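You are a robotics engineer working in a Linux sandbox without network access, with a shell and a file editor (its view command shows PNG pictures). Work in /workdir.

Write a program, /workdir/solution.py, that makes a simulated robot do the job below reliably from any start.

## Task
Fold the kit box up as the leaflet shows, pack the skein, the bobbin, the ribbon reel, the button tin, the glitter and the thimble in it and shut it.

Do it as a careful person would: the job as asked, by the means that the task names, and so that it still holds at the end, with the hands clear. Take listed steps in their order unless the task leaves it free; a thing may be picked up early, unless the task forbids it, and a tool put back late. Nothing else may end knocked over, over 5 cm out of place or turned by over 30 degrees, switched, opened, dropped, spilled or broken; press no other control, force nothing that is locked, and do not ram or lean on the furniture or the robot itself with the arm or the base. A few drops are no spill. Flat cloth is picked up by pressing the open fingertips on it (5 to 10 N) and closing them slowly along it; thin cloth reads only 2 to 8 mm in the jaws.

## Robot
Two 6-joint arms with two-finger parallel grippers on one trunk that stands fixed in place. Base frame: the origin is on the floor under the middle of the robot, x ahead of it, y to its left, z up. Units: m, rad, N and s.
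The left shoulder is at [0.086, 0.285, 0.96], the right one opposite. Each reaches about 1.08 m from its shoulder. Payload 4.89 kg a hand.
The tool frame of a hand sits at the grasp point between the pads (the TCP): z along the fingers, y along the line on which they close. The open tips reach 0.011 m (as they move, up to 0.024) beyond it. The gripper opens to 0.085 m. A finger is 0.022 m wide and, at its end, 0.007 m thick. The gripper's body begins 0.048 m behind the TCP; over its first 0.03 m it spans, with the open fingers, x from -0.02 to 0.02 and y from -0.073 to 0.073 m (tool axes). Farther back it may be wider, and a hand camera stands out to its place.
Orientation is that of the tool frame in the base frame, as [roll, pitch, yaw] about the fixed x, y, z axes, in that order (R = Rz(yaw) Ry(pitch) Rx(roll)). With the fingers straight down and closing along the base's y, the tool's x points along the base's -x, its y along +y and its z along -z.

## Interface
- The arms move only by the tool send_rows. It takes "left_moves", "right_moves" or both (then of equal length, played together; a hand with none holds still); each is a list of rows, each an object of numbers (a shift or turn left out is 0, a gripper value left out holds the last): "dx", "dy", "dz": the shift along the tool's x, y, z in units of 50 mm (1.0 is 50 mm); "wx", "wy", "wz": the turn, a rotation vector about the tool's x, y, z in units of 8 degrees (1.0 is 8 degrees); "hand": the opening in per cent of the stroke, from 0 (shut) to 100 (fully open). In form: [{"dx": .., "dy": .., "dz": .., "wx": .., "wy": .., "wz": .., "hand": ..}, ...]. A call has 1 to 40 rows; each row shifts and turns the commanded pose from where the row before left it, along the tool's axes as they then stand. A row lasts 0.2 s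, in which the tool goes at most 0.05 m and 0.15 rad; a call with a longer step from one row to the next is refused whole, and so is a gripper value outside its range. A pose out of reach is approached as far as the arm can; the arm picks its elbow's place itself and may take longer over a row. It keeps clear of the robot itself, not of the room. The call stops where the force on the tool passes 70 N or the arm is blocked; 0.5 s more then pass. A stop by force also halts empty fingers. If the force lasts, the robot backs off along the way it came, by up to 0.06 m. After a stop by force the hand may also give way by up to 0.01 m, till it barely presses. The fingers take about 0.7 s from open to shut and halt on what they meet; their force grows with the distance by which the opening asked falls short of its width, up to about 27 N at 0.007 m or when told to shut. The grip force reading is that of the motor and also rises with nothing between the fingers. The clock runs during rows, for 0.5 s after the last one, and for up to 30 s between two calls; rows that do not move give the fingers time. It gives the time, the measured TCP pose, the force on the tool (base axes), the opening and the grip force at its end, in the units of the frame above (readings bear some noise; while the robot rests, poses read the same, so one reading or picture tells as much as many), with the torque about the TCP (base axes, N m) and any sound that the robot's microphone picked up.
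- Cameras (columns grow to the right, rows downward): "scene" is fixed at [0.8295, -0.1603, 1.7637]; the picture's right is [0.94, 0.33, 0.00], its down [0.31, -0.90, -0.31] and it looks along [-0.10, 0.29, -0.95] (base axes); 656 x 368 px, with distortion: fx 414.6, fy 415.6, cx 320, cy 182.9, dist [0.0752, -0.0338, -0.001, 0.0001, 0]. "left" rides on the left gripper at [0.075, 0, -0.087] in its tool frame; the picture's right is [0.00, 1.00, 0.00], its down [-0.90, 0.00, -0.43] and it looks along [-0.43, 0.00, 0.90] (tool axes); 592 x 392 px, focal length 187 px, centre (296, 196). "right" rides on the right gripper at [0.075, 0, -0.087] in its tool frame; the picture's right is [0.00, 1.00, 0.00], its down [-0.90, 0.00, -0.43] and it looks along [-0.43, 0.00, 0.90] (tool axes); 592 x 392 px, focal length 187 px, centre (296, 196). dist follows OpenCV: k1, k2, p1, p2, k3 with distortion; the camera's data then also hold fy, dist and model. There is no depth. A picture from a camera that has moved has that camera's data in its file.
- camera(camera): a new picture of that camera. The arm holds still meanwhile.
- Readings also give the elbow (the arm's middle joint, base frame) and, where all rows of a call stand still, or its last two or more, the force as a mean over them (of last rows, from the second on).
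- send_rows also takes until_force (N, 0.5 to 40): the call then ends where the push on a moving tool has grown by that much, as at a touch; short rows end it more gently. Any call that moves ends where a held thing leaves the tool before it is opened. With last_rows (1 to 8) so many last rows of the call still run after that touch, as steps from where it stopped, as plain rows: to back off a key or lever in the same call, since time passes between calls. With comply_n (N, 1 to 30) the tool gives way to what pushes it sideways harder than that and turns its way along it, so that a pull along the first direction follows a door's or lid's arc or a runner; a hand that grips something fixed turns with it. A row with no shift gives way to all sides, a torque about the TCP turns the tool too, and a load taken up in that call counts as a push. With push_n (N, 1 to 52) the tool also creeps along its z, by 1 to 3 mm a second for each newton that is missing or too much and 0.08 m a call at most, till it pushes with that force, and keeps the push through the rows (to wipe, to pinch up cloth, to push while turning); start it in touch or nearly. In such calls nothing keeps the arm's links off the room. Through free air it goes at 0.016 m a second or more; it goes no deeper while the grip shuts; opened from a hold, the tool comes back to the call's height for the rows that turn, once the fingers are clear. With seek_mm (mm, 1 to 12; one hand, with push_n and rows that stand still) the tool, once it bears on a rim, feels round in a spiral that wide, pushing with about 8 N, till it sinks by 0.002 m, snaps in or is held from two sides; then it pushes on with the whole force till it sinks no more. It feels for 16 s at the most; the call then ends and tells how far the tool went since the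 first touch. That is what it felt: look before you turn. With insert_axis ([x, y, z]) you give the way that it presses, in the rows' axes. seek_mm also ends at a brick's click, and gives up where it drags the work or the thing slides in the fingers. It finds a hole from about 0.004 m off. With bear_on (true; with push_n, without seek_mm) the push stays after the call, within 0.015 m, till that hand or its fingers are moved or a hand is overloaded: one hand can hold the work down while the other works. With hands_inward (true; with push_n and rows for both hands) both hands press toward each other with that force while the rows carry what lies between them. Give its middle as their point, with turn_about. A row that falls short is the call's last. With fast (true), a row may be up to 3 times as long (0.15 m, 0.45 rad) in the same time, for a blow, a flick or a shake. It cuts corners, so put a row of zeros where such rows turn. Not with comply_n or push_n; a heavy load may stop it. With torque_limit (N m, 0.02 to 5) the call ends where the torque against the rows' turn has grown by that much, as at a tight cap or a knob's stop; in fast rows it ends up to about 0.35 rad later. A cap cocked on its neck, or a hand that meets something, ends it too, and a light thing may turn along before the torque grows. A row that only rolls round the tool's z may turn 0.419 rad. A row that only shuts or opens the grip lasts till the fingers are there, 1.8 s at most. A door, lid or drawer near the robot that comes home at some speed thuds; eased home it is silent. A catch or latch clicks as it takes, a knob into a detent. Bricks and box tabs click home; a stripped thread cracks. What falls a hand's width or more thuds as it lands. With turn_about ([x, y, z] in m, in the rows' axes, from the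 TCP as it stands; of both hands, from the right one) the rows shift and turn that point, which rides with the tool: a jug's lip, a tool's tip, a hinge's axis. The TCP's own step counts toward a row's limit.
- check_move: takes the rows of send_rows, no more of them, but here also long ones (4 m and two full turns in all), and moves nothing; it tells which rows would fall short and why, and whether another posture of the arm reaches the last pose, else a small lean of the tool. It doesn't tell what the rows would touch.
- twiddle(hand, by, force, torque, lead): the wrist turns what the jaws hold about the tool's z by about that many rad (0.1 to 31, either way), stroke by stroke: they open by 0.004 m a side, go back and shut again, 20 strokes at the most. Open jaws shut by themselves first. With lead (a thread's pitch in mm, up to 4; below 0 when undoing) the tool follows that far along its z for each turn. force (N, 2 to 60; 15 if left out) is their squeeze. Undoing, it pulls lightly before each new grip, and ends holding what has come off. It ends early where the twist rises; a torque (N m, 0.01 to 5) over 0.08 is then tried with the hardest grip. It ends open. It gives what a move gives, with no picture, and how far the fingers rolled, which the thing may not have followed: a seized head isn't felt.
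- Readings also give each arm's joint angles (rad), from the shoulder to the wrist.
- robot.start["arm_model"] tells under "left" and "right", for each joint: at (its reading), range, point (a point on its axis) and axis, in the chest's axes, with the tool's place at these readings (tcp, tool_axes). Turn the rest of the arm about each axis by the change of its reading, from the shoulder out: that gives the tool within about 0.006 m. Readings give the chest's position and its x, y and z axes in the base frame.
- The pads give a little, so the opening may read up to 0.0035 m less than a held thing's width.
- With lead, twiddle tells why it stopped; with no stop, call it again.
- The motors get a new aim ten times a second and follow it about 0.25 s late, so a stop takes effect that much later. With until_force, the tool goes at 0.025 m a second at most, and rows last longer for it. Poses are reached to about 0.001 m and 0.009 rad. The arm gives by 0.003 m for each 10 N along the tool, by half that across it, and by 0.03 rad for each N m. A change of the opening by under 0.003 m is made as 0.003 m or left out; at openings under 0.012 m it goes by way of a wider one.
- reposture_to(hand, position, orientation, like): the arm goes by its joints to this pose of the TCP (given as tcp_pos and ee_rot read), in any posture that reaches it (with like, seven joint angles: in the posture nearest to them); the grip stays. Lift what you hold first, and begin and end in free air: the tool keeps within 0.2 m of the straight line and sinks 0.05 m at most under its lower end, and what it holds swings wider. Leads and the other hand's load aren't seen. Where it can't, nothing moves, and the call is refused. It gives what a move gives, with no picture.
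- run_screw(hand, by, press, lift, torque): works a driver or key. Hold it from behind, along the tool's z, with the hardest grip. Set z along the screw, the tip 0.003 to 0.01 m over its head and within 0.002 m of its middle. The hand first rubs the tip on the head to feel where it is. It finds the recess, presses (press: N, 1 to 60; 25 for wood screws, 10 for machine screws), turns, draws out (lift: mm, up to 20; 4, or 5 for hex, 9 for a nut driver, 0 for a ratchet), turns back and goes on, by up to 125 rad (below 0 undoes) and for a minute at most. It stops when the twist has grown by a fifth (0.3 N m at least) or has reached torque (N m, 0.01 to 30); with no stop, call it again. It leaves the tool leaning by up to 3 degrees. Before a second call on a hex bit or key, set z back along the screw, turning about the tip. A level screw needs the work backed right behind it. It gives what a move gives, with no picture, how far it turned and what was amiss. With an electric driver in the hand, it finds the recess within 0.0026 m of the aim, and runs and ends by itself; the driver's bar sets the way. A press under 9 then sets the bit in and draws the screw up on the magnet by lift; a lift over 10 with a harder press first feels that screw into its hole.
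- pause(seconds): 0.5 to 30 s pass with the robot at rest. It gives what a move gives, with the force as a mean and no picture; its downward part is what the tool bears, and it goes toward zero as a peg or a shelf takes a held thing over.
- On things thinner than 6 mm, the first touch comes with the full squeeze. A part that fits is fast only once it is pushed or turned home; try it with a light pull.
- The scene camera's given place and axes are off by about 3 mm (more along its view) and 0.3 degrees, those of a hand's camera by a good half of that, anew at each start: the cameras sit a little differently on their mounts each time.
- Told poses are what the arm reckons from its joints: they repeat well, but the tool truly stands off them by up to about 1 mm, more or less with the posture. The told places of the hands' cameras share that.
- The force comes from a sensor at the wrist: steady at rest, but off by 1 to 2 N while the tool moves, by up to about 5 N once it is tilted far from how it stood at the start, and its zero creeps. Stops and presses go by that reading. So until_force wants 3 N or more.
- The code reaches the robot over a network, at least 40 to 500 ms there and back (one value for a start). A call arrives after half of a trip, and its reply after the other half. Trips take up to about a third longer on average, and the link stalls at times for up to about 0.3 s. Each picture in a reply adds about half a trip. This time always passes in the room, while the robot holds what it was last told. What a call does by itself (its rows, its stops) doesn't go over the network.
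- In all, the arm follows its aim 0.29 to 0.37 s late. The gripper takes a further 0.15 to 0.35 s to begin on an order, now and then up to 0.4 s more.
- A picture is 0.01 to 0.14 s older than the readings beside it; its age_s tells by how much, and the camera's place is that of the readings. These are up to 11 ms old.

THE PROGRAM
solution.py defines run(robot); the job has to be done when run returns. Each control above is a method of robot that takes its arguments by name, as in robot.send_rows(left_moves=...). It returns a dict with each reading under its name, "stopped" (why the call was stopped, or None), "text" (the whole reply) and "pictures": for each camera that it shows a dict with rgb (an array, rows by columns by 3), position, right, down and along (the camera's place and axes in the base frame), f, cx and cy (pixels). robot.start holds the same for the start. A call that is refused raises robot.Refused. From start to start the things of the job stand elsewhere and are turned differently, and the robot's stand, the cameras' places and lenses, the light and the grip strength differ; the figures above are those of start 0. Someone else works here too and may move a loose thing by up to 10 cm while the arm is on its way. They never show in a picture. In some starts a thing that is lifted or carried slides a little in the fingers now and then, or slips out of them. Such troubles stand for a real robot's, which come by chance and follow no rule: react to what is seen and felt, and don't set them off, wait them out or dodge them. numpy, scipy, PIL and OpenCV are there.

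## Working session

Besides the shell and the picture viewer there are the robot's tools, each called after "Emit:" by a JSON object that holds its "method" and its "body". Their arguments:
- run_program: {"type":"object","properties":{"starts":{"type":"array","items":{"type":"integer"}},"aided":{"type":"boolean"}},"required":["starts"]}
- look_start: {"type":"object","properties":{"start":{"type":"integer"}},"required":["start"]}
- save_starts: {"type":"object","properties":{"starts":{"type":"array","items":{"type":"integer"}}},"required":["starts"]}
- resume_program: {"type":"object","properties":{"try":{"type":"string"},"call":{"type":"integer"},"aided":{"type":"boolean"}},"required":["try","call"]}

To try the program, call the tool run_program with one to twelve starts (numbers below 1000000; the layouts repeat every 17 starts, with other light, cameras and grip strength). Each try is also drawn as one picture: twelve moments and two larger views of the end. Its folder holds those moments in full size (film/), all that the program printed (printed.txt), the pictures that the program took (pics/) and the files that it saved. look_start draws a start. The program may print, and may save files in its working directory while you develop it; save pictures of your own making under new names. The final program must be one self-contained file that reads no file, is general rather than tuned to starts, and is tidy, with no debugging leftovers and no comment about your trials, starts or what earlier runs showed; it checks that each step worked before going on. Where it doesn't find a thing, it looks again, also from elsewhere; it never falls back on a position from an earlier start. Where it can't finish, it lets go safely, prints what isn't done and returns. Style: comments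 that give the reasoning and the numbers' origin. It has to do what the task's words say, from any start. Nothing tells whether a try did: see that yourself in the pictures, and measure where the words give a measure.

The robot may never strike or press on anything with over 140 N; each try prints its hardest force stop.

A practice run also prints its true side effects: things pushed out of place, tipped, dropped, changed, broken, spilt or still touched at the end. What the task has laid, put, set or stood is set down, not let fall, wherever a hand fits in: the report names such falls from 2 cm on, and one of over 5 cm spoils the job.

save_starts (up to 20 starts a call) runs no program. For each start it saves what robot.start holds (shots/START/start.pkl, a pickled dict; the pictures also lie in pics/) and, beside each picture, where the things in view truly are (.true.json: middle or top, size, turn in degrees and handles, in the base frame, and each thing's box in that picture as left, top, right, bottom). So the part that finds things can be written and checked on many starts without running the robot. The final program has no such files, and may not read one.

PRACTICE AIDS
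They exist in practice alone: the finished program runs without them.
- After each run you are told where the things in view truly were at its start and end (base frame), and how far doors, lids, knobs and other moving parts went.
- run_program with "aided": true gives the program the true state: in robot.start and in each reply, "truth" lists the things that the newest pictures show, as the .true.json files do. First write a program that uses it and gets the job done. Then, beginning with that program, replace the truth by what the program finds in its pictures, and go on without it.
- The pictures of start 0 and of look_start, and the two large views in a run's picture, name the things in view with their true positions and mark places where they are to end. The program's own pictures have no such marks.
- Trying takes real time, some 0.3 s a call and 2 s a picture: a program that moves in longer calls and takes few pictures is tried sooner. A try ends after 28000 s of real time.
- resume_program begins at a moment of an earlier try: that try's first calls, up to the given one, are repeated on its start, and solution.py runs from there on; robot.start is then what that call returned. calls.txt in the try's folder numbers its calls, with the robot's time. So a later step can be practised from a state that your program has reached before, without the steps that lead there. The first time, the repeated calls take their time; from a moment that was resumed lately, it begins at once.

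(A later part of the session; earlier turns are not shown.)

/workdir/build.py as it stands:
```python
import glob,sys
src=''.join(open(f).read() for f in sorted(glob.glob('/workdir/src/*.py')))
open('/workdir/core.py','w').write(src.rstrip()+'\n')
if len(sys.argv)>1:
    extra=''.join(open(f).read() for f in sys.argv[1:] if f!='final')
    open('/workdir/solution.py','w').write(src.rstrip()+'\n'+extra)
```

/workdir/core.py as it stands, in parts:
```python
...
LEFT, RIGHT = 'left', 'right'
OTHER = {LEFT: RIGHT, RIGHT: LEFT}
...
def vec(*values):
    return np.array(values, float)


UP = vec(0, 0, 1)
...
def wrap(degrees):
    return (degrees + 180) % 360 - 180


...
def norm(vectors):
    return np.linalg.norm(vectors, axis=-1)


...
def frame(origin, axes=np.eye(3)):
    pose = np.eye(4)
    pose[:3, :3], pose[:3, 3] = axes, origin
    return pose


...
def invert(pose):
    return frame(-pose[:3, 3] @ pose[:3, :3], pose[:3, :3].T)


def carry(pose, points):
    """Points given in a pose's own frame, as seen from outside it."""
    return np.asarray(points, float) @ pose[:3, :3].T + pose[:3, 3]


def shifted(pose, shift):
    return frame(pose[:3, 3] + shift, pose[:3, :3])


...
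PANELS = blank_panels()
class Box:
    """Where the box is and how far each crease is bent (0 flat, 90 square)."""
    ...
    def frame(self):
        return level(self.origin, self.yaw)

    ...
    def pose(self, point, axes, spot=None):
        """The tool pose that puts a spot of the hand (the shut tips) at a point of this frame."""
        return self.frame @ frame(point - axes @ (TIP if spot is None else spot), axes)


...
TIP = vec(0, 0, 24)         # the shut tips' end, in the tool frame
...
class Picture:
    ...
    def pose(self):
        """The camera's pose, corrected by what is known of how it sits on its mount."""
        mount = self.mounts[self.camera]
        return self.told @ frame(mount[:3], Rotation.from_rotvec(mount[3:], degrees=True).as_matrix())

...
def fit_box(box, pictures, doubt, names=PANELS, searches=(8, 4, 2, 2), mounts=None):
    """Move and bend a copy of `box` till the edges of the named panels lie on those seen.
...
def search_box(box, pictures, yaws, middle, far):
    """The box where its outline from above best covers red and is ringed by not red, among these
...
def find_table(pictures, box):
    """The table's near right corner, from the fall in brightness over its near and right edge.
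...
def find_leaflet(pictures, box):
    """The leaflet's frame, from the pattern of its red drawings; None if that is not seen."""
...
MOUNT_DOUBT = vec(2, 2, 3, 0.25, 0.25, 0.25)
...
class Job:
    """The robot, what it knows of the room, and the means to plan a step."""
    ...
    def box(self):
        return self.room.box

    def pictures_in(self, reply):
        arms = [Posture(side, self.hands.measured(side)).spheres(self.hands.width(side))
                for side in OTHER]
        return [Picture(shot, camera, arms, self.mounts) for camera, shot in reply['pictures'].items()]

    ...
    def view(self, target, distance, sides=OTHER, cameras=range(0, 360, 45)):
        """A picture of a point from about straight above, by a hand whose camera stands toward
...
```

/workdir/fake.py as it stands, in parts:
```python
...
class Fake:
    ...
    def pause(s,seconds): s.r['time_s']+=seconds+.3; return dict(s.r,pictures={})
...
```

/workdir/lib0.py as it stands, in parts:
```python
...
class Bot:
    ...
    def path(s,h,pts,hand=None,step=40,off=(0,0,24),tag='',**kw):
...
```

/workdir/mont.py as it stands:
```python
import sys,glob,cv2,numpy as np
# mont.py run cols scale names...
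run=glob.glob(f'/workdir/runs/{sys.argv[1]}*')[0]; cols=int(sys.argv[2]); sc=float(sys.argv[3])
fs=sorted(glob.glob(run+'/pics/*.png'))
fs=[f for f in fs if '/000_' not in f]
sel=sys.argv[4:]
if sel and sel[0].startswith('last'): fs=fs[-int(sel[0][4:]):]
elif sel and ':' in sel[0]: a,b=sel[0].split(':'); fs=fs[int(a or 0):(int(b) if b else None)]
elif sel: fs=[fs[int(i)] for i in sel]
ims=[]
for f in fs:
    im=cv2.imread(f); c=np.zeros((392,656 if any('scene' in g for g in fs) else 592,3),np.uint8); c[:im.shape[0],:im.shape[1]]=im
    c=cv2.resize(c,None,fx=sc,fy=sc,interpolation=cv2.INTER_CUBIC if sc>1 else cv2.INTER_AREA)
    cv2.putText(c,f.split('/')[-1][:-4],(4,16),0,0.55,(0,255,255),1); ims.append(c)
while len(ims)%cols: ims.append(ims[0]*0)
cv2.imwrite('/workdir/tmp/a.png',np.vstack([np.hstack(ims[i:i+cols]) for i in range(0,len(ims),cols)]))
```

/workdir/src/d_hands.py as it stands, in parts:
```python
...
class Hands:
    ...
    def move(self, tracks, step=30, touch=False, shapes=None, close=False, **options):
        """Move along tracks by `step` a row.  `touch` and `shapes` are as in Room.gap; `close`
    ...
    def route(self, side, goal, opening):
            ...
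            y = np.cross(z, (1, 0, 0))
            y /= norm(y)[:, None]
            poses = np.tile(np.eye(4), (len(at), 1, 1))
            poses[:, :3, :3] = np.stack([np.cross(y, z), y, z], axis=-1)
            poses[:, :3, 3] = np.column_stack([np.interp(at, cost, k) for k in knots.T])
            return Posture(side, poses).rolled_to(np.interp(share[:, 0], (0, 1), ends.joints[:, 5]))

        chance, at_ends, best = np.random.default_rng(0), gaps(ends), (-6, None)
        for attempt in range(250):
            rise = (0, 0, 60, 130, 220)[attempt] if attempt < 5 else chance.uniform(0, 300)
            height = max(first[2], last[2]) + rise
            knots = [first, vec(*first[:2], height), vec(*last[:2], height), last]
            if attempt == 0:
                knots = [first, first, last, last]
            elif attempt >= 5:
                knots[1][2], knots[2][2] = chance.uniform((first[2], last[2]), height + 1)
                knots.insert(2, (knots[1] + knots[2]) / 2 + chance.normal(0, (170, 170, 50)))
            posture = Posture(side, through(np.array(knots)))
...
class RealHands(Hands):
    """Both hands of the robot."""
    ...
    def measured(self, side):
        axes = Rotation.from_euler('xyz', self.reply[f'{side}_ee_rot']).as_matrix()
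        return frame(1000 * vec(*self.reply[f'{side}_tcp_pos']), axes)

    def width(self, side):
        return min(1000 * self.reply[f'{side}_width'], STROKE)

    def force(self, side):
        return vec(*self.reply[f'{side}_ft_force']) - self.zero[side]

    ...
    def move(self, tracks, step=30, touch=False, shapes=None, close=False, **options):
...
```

View /workdir/runs/032_start0/film.png

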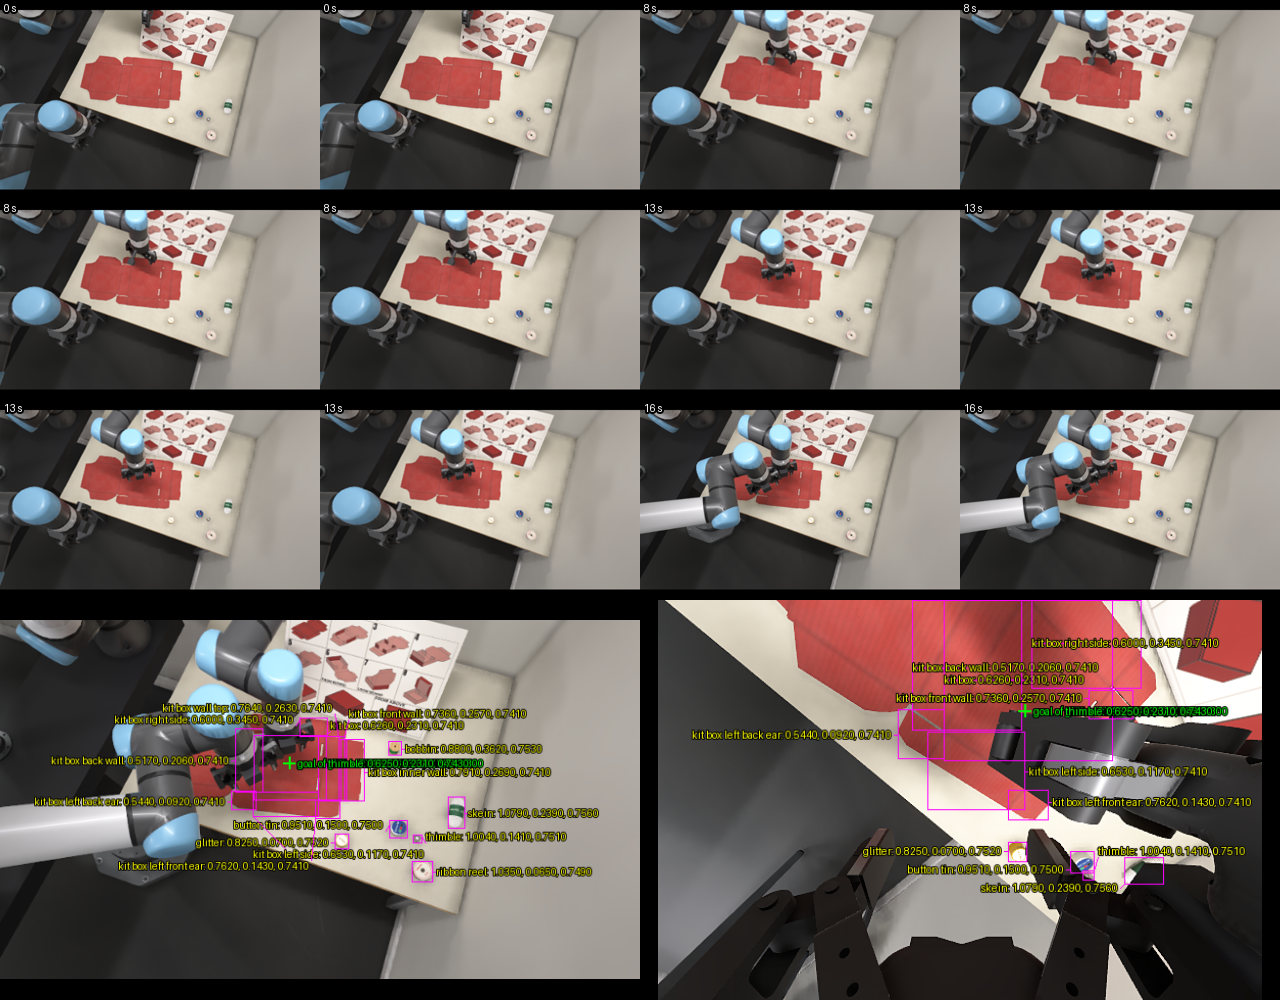

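```bash
cd /workdir/src; python3 - <<'E'
s=open('d_hands.py').read()
s=s.replace('''        for attempt in range(250):
''','''        for attempt in range(250 if at_ends[1] > -3 else 0):
''')
open('d_hands.py','w').write(s)
E
cd ..; cat > d_log.py <<'E'


# ---- development harness (not part of the final program) ----
import pickle,traceback,base64,builtins,time
np.set_printoptions(suppress=True,precision=1,linewidth=200)
REC=[]; NCALL=[0]; JOB=[None]; STATES={}; TRUTH={}
def log(*a):
    with open('log.txt','a') as f: builtins.print(*a,file=f)
_call=RealHands.call
def _logged(self,control,**kw):
    r=_call(self,control,**kw); NCALL[0]+=1
    if control=='camera':
        tt=r.get('truth') or []; tt=tt.get('things',tt) if isinstance(tt,dict) else tt
        TRUTH.clear(); TRUTH.update({t['name']:t for t in tt})
        REC.append(dict({k:v for k,v in {**self.reply,**r}.items() if k not in('arm_model','pictures')},n=NCALL[0],box=box_state(self.room.box),mounts=copy.deepcopy(JOB[0].mounts),
            pictures={c:{k:v for k,v in s.items() if k!='rgb'} for c,s in r['pictures'].items()}))
        log(NCALL[0],'  pic',kw['camera'],true_line(self.room.box))
    else:
        ex=[l[:170] for l in r['text'].split('\n') if l and not l.startswith(('left','right','chest','time_s')) and 'as much as was asked' not in l]
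        out=[]
        for s in OTHER:
            if s+'_moves' in kw or norm(self.force(s))>3:
                p=carry(self.measured(s),TIP); f=self.force(s); b=self.room.box
                if b is not None: p=carry(invert(b.frame),p); f=f@b.frame[:3,:3]
                out.append(f"{s[0].upper() if s+'_moves' in kw else s[0]}{p.round(1)} F{f.round(0)} w{self.width(s):.0f}")
        log(NCALL[0],'t%.0f'%r['time_s'],' '.join(out),('STOP '+str(r['stopped'])) if r['stopped'] else '',ex or '')
    return r
RealHands.call=_logged
def box_state(b): return None if b is None else (b.origin.copy(),b.yaw,dict(b.angle))
TNAME={'right side':'left side','left side':'right side','right front ear':'left front ear','left front ear':'right front ear','right back ear':'left back ear','left back ear':'right back ear','right wing':'left lid wing','left wing':'right lid wing','flap':'lid flap'}
def short(n): return ''.join(w[0] for w in n.split()) if ' ' in n else n
def true_line(b):
    if not TRUTH or b is None: return ''
    out=[]
    if 'kit box' in TRUTH:
        t=TRUTH['kit box']; out.append(f"true@{carry(invert(b.frame),1000*vec(*t['centre']))[:2]} {wrap(t['yaw']-90-b.yaw):.1f} tilt{t['tilt']}")
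    for n in PANELS:
        t=TRUTH.get('kit box '+TNAME.get(n,n))
        if t and 'now' in t and abs(t['now'])>1: out.append(f"{short(n)}={t['now']:.0f}")
    return ' '.join(out)
def mark(name):
    j=JOB[0]; log('=====',name,'call',NCALL[0])
    st={k:v for k,v in j.__dict__.items() if k not in('hands','room')}
    room=dict(j.room.__dict__); room['box']=box_state(j.room.box); room['things']={n:dict(t.__dict__) for n,t in j.room.things.items()}
    STATES[name]=dict(n=NCALL[0],job=copy.deepcopy(st),room=copy.deepcopy(room),pose=dict(j.hands.pose),opening=dict(j.hands.opening),zero=dict(j.hands.zero))
    pickle.dump(STATES,open('states.pkl','wb')); pickle.dump(REC,open('rec.pkl','wb'))
def restore(robot,st):
    extra='left_tcp_pos' not in robot.start
    class R:
        Refused=robot.Refused
        start=robot.pause(seconds=0.5) if extra else robot.start
        def __getattr__(s,k): return getattr(robot,k)
    j=Job(R()); JOB[0]=j; j.__dict__.update(st['job']); j.room.__dict__.update(st['room']); NCALL[0]=st['n']+extra
    o,y,a=st['room']['box']; j.room.box=Box(o,y); j.room.box.angle=a
    j.room.things={}
    for n,d in st['room']['things'].items(): t=Thing.__new__(Thing); t.__dict__.update(d); j.room.things[n]=t
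    j.hands.pose,j.hands.opening,j.hands.zero=st['pose'],st['opening'],st['zero']
    return j
def guarded(f):
    def run(robot):
        try: f(robot)
        except Exception:
            log(traceback.format_exc()); builtins.print(traceback.format_exc()[-500:])
        pickle.dump(REC,open('rec.pkl','wb'))
    return run
E
cat > d_survey.py <<'E'
@guarded
def run(robot):
    job=Job(robot); H=job.hands; room=job.room; JOB[0]=job
    P=job.pictures_in(robot.start)
    H.move({s:[shifted(H.pose[s],UP*max(5,room.top+330-H.pose[s][2,3]))] for s in OTHER},step=45)
    b=search_box(Box((0,0,740),0),P,range(-180,180,4),vec(600,100),560)
    b,sd=fit_box(b,P,dict(x=20,y=20,z=20,yaw=5),mounts=MOUNT_DOUBT); room.box=b
    room.table=find_table(P,b); room.leaflet=find_leaflet(P,b); T={}
    for side,cam in ((LEFT,-90),(LEFT,90),(RIGHT,90),(RIGHT,-90)):
        p=job.view(carry(b.frame,(-30,0,0)),260 if room.leaflet is not None else 430,[side],[b.yaw+cam+d for d in (0,-20,20)])
        if p: P.append(p)
        if room.leaflet is None: room.leaflet=find_leaflet(P,b)
        T.update(TRUTH)
    p=job.view(carry(room.table,(720,200,0)),280); T.update(TRUTH)
    names=['skein','bobbin','ribbon reel','button tin','glitter','thimble']
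    for n in names:
        if n in T: job.view(1000*vec(*T[n]['centre']),170)
E
python3 build.py d_log.py d_survey.py; cd tmp; rm -f log.txt; python3 -c "
import sys; sys.path.insert(0,'..'); import fake,solution,time
for i in (0,7): t=time.time(); solution.run(fake.Fake(i)); print(time.time()-t)"; tail -5 log.txt
```

```text
2.858471632003784
12.327564477920532
21   pic right 
22 t19 R[-13.2  46.  149. ] F[0. 0. 0.] w85  
23   pic right 
24 t22 R[ 346.8 -117.1  169. ] F[0. 0. 0.] w85  
25   pic right 
```

Emit:
{"method": "run_program", "body": {"starts": [0,7,9], "aided": true}}

```text
start 0: the program ran to its end; ended at 24 s after 10 calls; force stops 0; side effects: none; picture: runs/033_start0/film.png
truly, at the start (base frame, m): kit box middle [0.626, 0.231, 0.741], turned 103.0 degrees; skein middle [1.079, 0.239, 0.756], turned -86.0 degrees; kit box inside top [0.625, 0.231, 0.743], turned 103.0 degrees; bobbin middle [0.88, 0.362, 0.753], turned 143.0 degrees; ribbon reel middle [1.035, 0.065, 0.749], turned 67.0 degrees; button tin middle [0.951, 0.15, 0.75], turned -91.0 degrees; glitter middle [0.825, 0.07, 0.752], turned -24.0 degrees; thimble middle [1.004, 0.141, 0.751], turned 42.0 degrees; leaflet middle [0.735, 0.502, 0.873], turned 2.0 degrees; kit box left back ear middle [0.544, 0.092, 0.741], turned to 0.0 degrees (shut 90.0, open 0.0); kit box right side middle [0.6, 0.345, 0.741], turned to 0.0 degrees (shut 90.0, open 0.0); kit box left lid wing middle [0.433, 0.077, 0.741], turned to 0.0 degrees (shut 90.0, open 0.0); kit box right front ear middle [0.71, 0.371, 0.741], turned to -0.0 degrees (shut 90.0, open 0.0); kit box right back ear middle [0.491, 0.32, 0.741], turned to 0.0 degrees (shut 90.0, open 0.0); kit box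 left side middle [0.653, 0.117, 0.741], turned to 0.0 degrees (shut 90.0, open 0.0); kit box front wall middle [0.736, 0.257, 0.741], turned to -0.0 degrees (shut 90.0, open 0.0)
truly, at the end (base frame, m): kit box middle [0.626, 0.231, 0.741], turned 103.0 degrees; skein middle [1.079, 0.239, 0.756], turned -86.0 degrees; kit box inside top [0.625, 0.231, 0.743], turned 103.0 degrees; bobbin middle [0.88, 0.362, 0.753], turned 143.0 degrees; ribbon reel middle [1.035, 0.065, 0.749], turned 67.0 degrees; button tin middle [0.951, 0.15, 0.75], turned -91.0 degrees; glitter middle [0.825, 0.07, 0.752], turned -24.0 degrees; thimble middle [1.004, 0.141, 0.751], turned 42.0 degrees; kit box right side middle [0.6, 0.345, 0.741], turned to 0.0 degrees (shut 90.0, open 0.0); kit box back wall middle [0.517, 0.206, 0.741], turned to -0.0 degrees (shut 90.0, open 0.0); kit box right back ear middle [0.491, 0.32, 0.741], turned to 0.0 degrees (shut 90.0, open 0.0); kit box front wall middle [0.736, 0.257, 0.741], turned to -0.0 degrees (shut 90.0, open 0.0); kit box right front ear middle [0.71, 0.371, 0.741], turned to -0.0 degrees (shut 90.0, open 0.0); kit box left side middle [0.653, 0.117, 0.741], turned to 0.0 degrees (shut 90.0, open 0.0); kit box wall top middle [0.764, 0.263, 0.741], turned to -0.0 degrees (shut 90.0, open 0.0); kit box left back ear middle [0.544, 0.092, 0.741], turned to 0.0 degrees (shut 90.0, open 0.0)
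truly, parts that move: kit box left back ear turns from 90 (shut) to 0 (open) degrees: 0 at the start, 0 to 0 on the way, 0 at the end; kit box right side turns from 90 (shut) to 0 (open) degrees: 0 at the start, 0 to 0 on the way, 0 at the end; kit box left lid wing turns from 90 (shut) to 0 (open) degrees: 0 at the start, 0 to 0 on the way, 0 at the end; kit box right front ear turns from 90 (shut) to 0 (open) degrees: -0 at the start, -0 to -0 on the way, -0 at the end; kit box right back ear turns from 90 (shut) to 0 (open) degrees: 0 at the start, 0 to 0 on the way, 0 at the end; kit box left side turns from 90 (shut) to 0 (open) degrees: 0 at the start, 0 to 0 on the way, 0 at the end; kit box front wall turns from 90 (shut) to 0 (open) degrees: -0 at the start, -0 to -0 on the way, -0 at the end; kit box wall top turns from 90 (shut) to 0 (open) degrees: -0 at the start, -0 to -0 on the way, -0 at the end
  File "solution.py", line 1173, in view
    self.begin(way)
    ~~~~~~~~~~^^^^^
  File "solution.py", line 1155, in begin
    self.hands.travel(goals)
    ~~~~~~~~~~~~~~~~~^^^^^^^
  File "solution.py", line 653, in travel
    self.follow(side, routes[side], goals[side][1])
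    ~~~~~~~~~~~^^^^^^^^^^^^^^^^^^^^^^^^^^^^^^^^^^^^
  File "solution.py", line 687, in follow
    raise Trouble(f'the {side} arm did not get where it was sent')
<run_path>.Trouble: the right arm did not get where it was sent

start 7: the program ran to its end; ended at 56 s after 28 calls; force stops 0; side effects: none; picture: runs/033_start7/film.png
truly, at the start (base frame, m): kit box middle [0.685, -0.117, 0.741], turned 59.0 degrees; skein middle [0.975, -0.299, 0.756], turned -117.0 degrees; kit box inside top [0.683, -0.116, 0.743], turned 59.0 degrees; bobbin middle [0.86, -0.395, 0.753], turned 58.0 degrees; ribbon reel middle [0.866, -0.483, 0.749], turned -41.0 degrees; button tin middle [0.908, -0.24, 0.75], turned 10.0 degrees; glitter middle [0.737, -0.417, 0.752], turned -128.0 degrees; thimble middle [0.852, -0.547, 0.751], turned 102.0 degrees; kit box right back ear middle [0.648, 0.041, 0.741], turned to 0.0 degrees (shut 90.0, open 0.0); kit box back wall middle [0.588, -0.06, 0.741], turned to -0.0 degrees (shut 90.0, open 0.0); kit box right side middle [0.744, -0.016, 0.741], turned to 0.0 degrees (shut 90.0, open 0.0); kit box right lid wing middle [0.547, 0.088, 0.741], turned to 0.0 degrees (shut 90.0, open 0.0); kit box lid middle [0.496, -0.005, 0.741], turned to 0.0 degrees (shut 90.0, open 0.0); leaflet middle [0.92, 0.065, 0.873], turned -43.0 degrees; kit box left back ear middle [0.529, -0.161, 0.741], turned to 0.0 degrees (shut 90.0, open 0.0); kit box right front ear middle [0.841, -0.073, 0.741], turned to -0.0 degrees (shut 90.0, open 0.0)
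truly, at the end (base frame, m): kit box middle [0.685, -0.117, 0.741], turned 59.0 degrees; skein middle [0.975, -0.299, 0.756], turned -117.0 degrees; kit box inside top [0.683, -0.116, 0.743], turned 59.0 degrees; bobbin middle [0.86, -0.395, 0.753], turned 58.0 degrees; ribbon reel middle [0.866, -0.483, 0.749], turned -41.0 degrees; button tin middle [0.908, -0.24, 0.75], turned 10.0 degrees; glitter middle [0.737, -0.417, 0.752], turned -128.0 degrees; thimble middle [0.852, -0.547, 0.751], turned 102.0 degrees; kit box left front ear middle [0.722, -0.275, 0.741], turned to -0.0 degrees (shut 90.0, open 0.0); kit box right lid wing middle [0.547, 0.088, 0.741], turned to 0.0 degrees (shut 90.0, open 0.0); kit box right back ear middle [0.648, 0.041, 0.741], turned to 0.0 degrees (shut 90.0, open 0.0); kit box lid middle [0.496, -0.005, 0.741], turned to 0.0 degrees (shut 90.0, open 0.0); kit box back wall middle [0.588, -0.06, 0.741], turned to -0.0 degrees (shut 90.0, open 0.0); kit box right side middle [0.744, -0.016, 0.741], turned to 0.0 degrees (shut 90.0, open 0.0); kit box lid flap middle [0.408, 0.047, 0.741], turned to 0.0 degrees (shut 90.0, open 0.0); kit box inner wall middle [0.831, -0.203, 0.741], turned to -0.0 degrees (shut 90.0, open 0.0)
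truly, parts that move: kit box right back ear turns from 90 (shut) to 0 (open) degrees: 0 at the start, 0 to 0 on the way, 0 at the end; kit box back wall turns from 90 (shut) to 0 (open) degrees: -0 at the start, -0 to -0 on the way, -0 at the end; kit box right side turns from 90 (shut) to 0 (open) degrees: 0 at the start, 0 to 0 on the way, 0 at the end; kit box right lid wing turns from 90 (shut) to 0 (open) degrees: 0 at the start, 0 to 0 on the way, 0 at the end; kit box lid turns from 90 (shut) to 0 (open) degrees: 0 at the start, 0 to 0 on the way, 0 at the end; kit box left back ear turns from 90 (shut) to 0 (open) degrees: 0 at the start, 0 to 0 on the way, 0 at the end; kit box right front ear turns from 90 (shut) to 0 (open) degrees: -0 at the start, -0 to -0 on the way, -0 at the end; kit box front wall turns from 90 (shut) to 0 (open) degrees: -0 at the start, -0 to -0 on the way, -0 at the end

start 9: the program ran to its end; ended at 46 s after 27 calls; force stops 0; side effects: none; picture: runs/033_start9/film.png
truly, at the start (base frame, m): kit box middle [0.608, 0.242, 0.741], turned 91.0 degrees; skein middle [0.902, 0.384, 0.756], turned -80.0 degrees; kit box inside top [0.606, 0.242, 0.743], turned 91.0 degrees; bobbin middle [0.948, 0.273, 0.753], turned -152.0 degrees; ribbon reel middle [0.874, 0.151, 0.749], turned 65.0 degrees; button tin middle [0.948, 0.181, 0.75], turned 18.0 degrees; glitter middle [1.005, 0.353, 0.752], turned 11.0 degrees; thimble middle [1.046, 0.108, 0.751], turned -93.0 degrees; leaflet middle [0.737, 0.572, 0.873], turned 8.0 degrees; kit box right side middle [0.606, 0.36, 0.741], turned to 0.0 degrees (shut 90.0, open 0.0); kit box right back ear middle [0.495, 0.358, 0.741], turned to 0.0 degrees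 (shut 90.0, open 0.0); kit box right front ear middle [0.719, 0.361, 0.741], turned to -0.0 degrees (shut 90.0, open 0.0); kit box right lid wing middle [0.384, 0.346, 0.741], turned to 0.0 degrees (shut 90.0, open 0.0); kit box back wall middle [0.496, 0.241, 0.741], turned to -0.0 degrees (shut 90.0, open 0.0); kit box front wall middle [0.72, 0.244, 0.741], turned to -0.0 degrees (shut 90.0, open 0.0); kit box left back ear middle [0.497, 0.124, 0.741], turned to 0.0 degrees (shut 90.0, open 0.0)
truly, at the end (base frame, m): kit box middle [0.608, 0.242, 0.741], turned 91.0 degrees; skein middle [0.902, 0.384, 0.756], turned -80.0 degrees; kit box inside top [0.606, 0.242, 0.743], turned 91.0 degrees; bobbin middle [0.948, 0.273, 0.753], turned -152.0 degrees; ribbon reel middle [0.874, 0.151, 0.749], turned 65.0 degrees; button tin middle [0.948, 0.181, 0.75], turned 18.0 degrees; glitter middle [1.005, 0.353, 0.752], turned 11.0 degrees; thimble middle [1.046, 0.108, 0.751], turned -93.0 degrees; kit box inner wall middle [0.777, 0.244, 0.741], turned to -0.0 degrees (shut 90.0, open 0.0); kit box wall top middle [0.749, 0.244, 0.741], turned to -0.0 degrees (shut 90.0, open 0.0); kit box left front ear middle [0.722, 0.127, 0.741], turned to -0.0 degrees (shut 90.0, open 0.0); kit box front wall middle [0.72, 0.244, 0.741], turned to -0.0 degrees (shut 90.0, open 0.0); kit box right front ear middle [0.719, 0.361, 0.741], turned to -0.0 degrees (shut 90.0, open 0.0); kit box left side middle [0.609, 0.125, 0.741], turned to 0.0 degrees (shut 90.0, open 0.0); kit box left back ear middle [0.497, 0.124, 0.741], turned to 0.0 degrees (shut 90.0, open 0.0); kit box right side middle [0.606, 0.36, 0.741], turned to 0.0 degrees (shut 90.0, open 0.0)
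truly, parts that move: kit box right side turns from 90 (shut) to 0 (open) degrees: 0 at the start, 0 to 0 on the way, 0 at the end; kit box right back ear turns from 90 (shut) to 0 (open) degrees: 0 at the start, 0 to 0 on the way, 0 at the end; kit box right front ear turns from 90 (shut) to 0 (open) degrees: -0 at the start, -0 to -0 on the way, -0 at the end; kit box right lid wing turns from 90 (shut) to 0 (open) degrees: 0 at the start, 0 to 0 on the way, 0 at the end; kit box back wall turns from 90 (shut) to 0 (open) degrees: -0 at the start, -0 to -0 on the way, -0 at the end; kit box front wall turns from 90 (shut) to 0 (open) degrees: -0 at the start, -0 to -0 on the way, -0 at the end; kit box left back ear turns from 90 (shut) to 0 (open) degrees: 0 at the start, 0 to 0 on the way, 0 at the end; kit box left side turns from 90 (shut) to 0 (open) degrees: 0 at the start, 0 to 0 on the way, 0 at the end
```

```bash
cd /workdir; head -14 runs/033_start0/log.txt | cut -c1-330; grep -h "\['" runs/033_start[79]/log.txt | cut -c1-330; ls runs/033_start9 runs/033_start9/pics | tr '\n' ' '; python3 mont.py 033_start9 4 0.8 3:11
```

```text
1 t1 L[ 611.9  392.  1045.6] F[ 0. -0. -0.] w85 R[ 545.9 -127.6 1046.1] F[ 0. -0. -0.] w85  
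2 t8 L[-13.5  46.6 148.4] F[ 0. -0.  0.] w85  
3   pic left true@[-0.5  0.2] 0.1 tilt0
4 t13 L[-13.1 -46.  148.6] F[-1.  0.  0.] w85  
5   pic left true@[-0.5  0.2] 0.1 tilt0
6 t15 L[-167.7   58.4  314.8] F[ 1. -0. -0.] w85  
7 t18 R[-13.1 -46.1 149. ] F[0. 0. 0.] w85  
8   pic right true@[-0.5  0.2] 0.1 tilt0
9 t23 R[-13.1  36.9 149.3] F[ 0. -1. -0.] w85  
10 t24   
Traceback (most recent call last):
  File "solution.py", line 1235, in run
    try: f(robot)
         ~^^^^^^^
runs/033_start9: calls.txt film film.png log.txt pics printed.txt rec.pkl solution.py  runs/033_start9/pics: 000_left.json 000_left.png 000_right.json 000_right.png 000_scene.json 000_scene.png 004_left.json 004_left.png 007_left.json 007_left.png 011_right.json 011_right.png 015_right.json 015_right.png 018_left.json 018_left.png 020_left.json 020_left.png 022_left.json 022_left.png 026_left.json 026_left.png 028_left.json 028_left.png 031_left.json 031_left.png 034_left.json 034_left.png 
```

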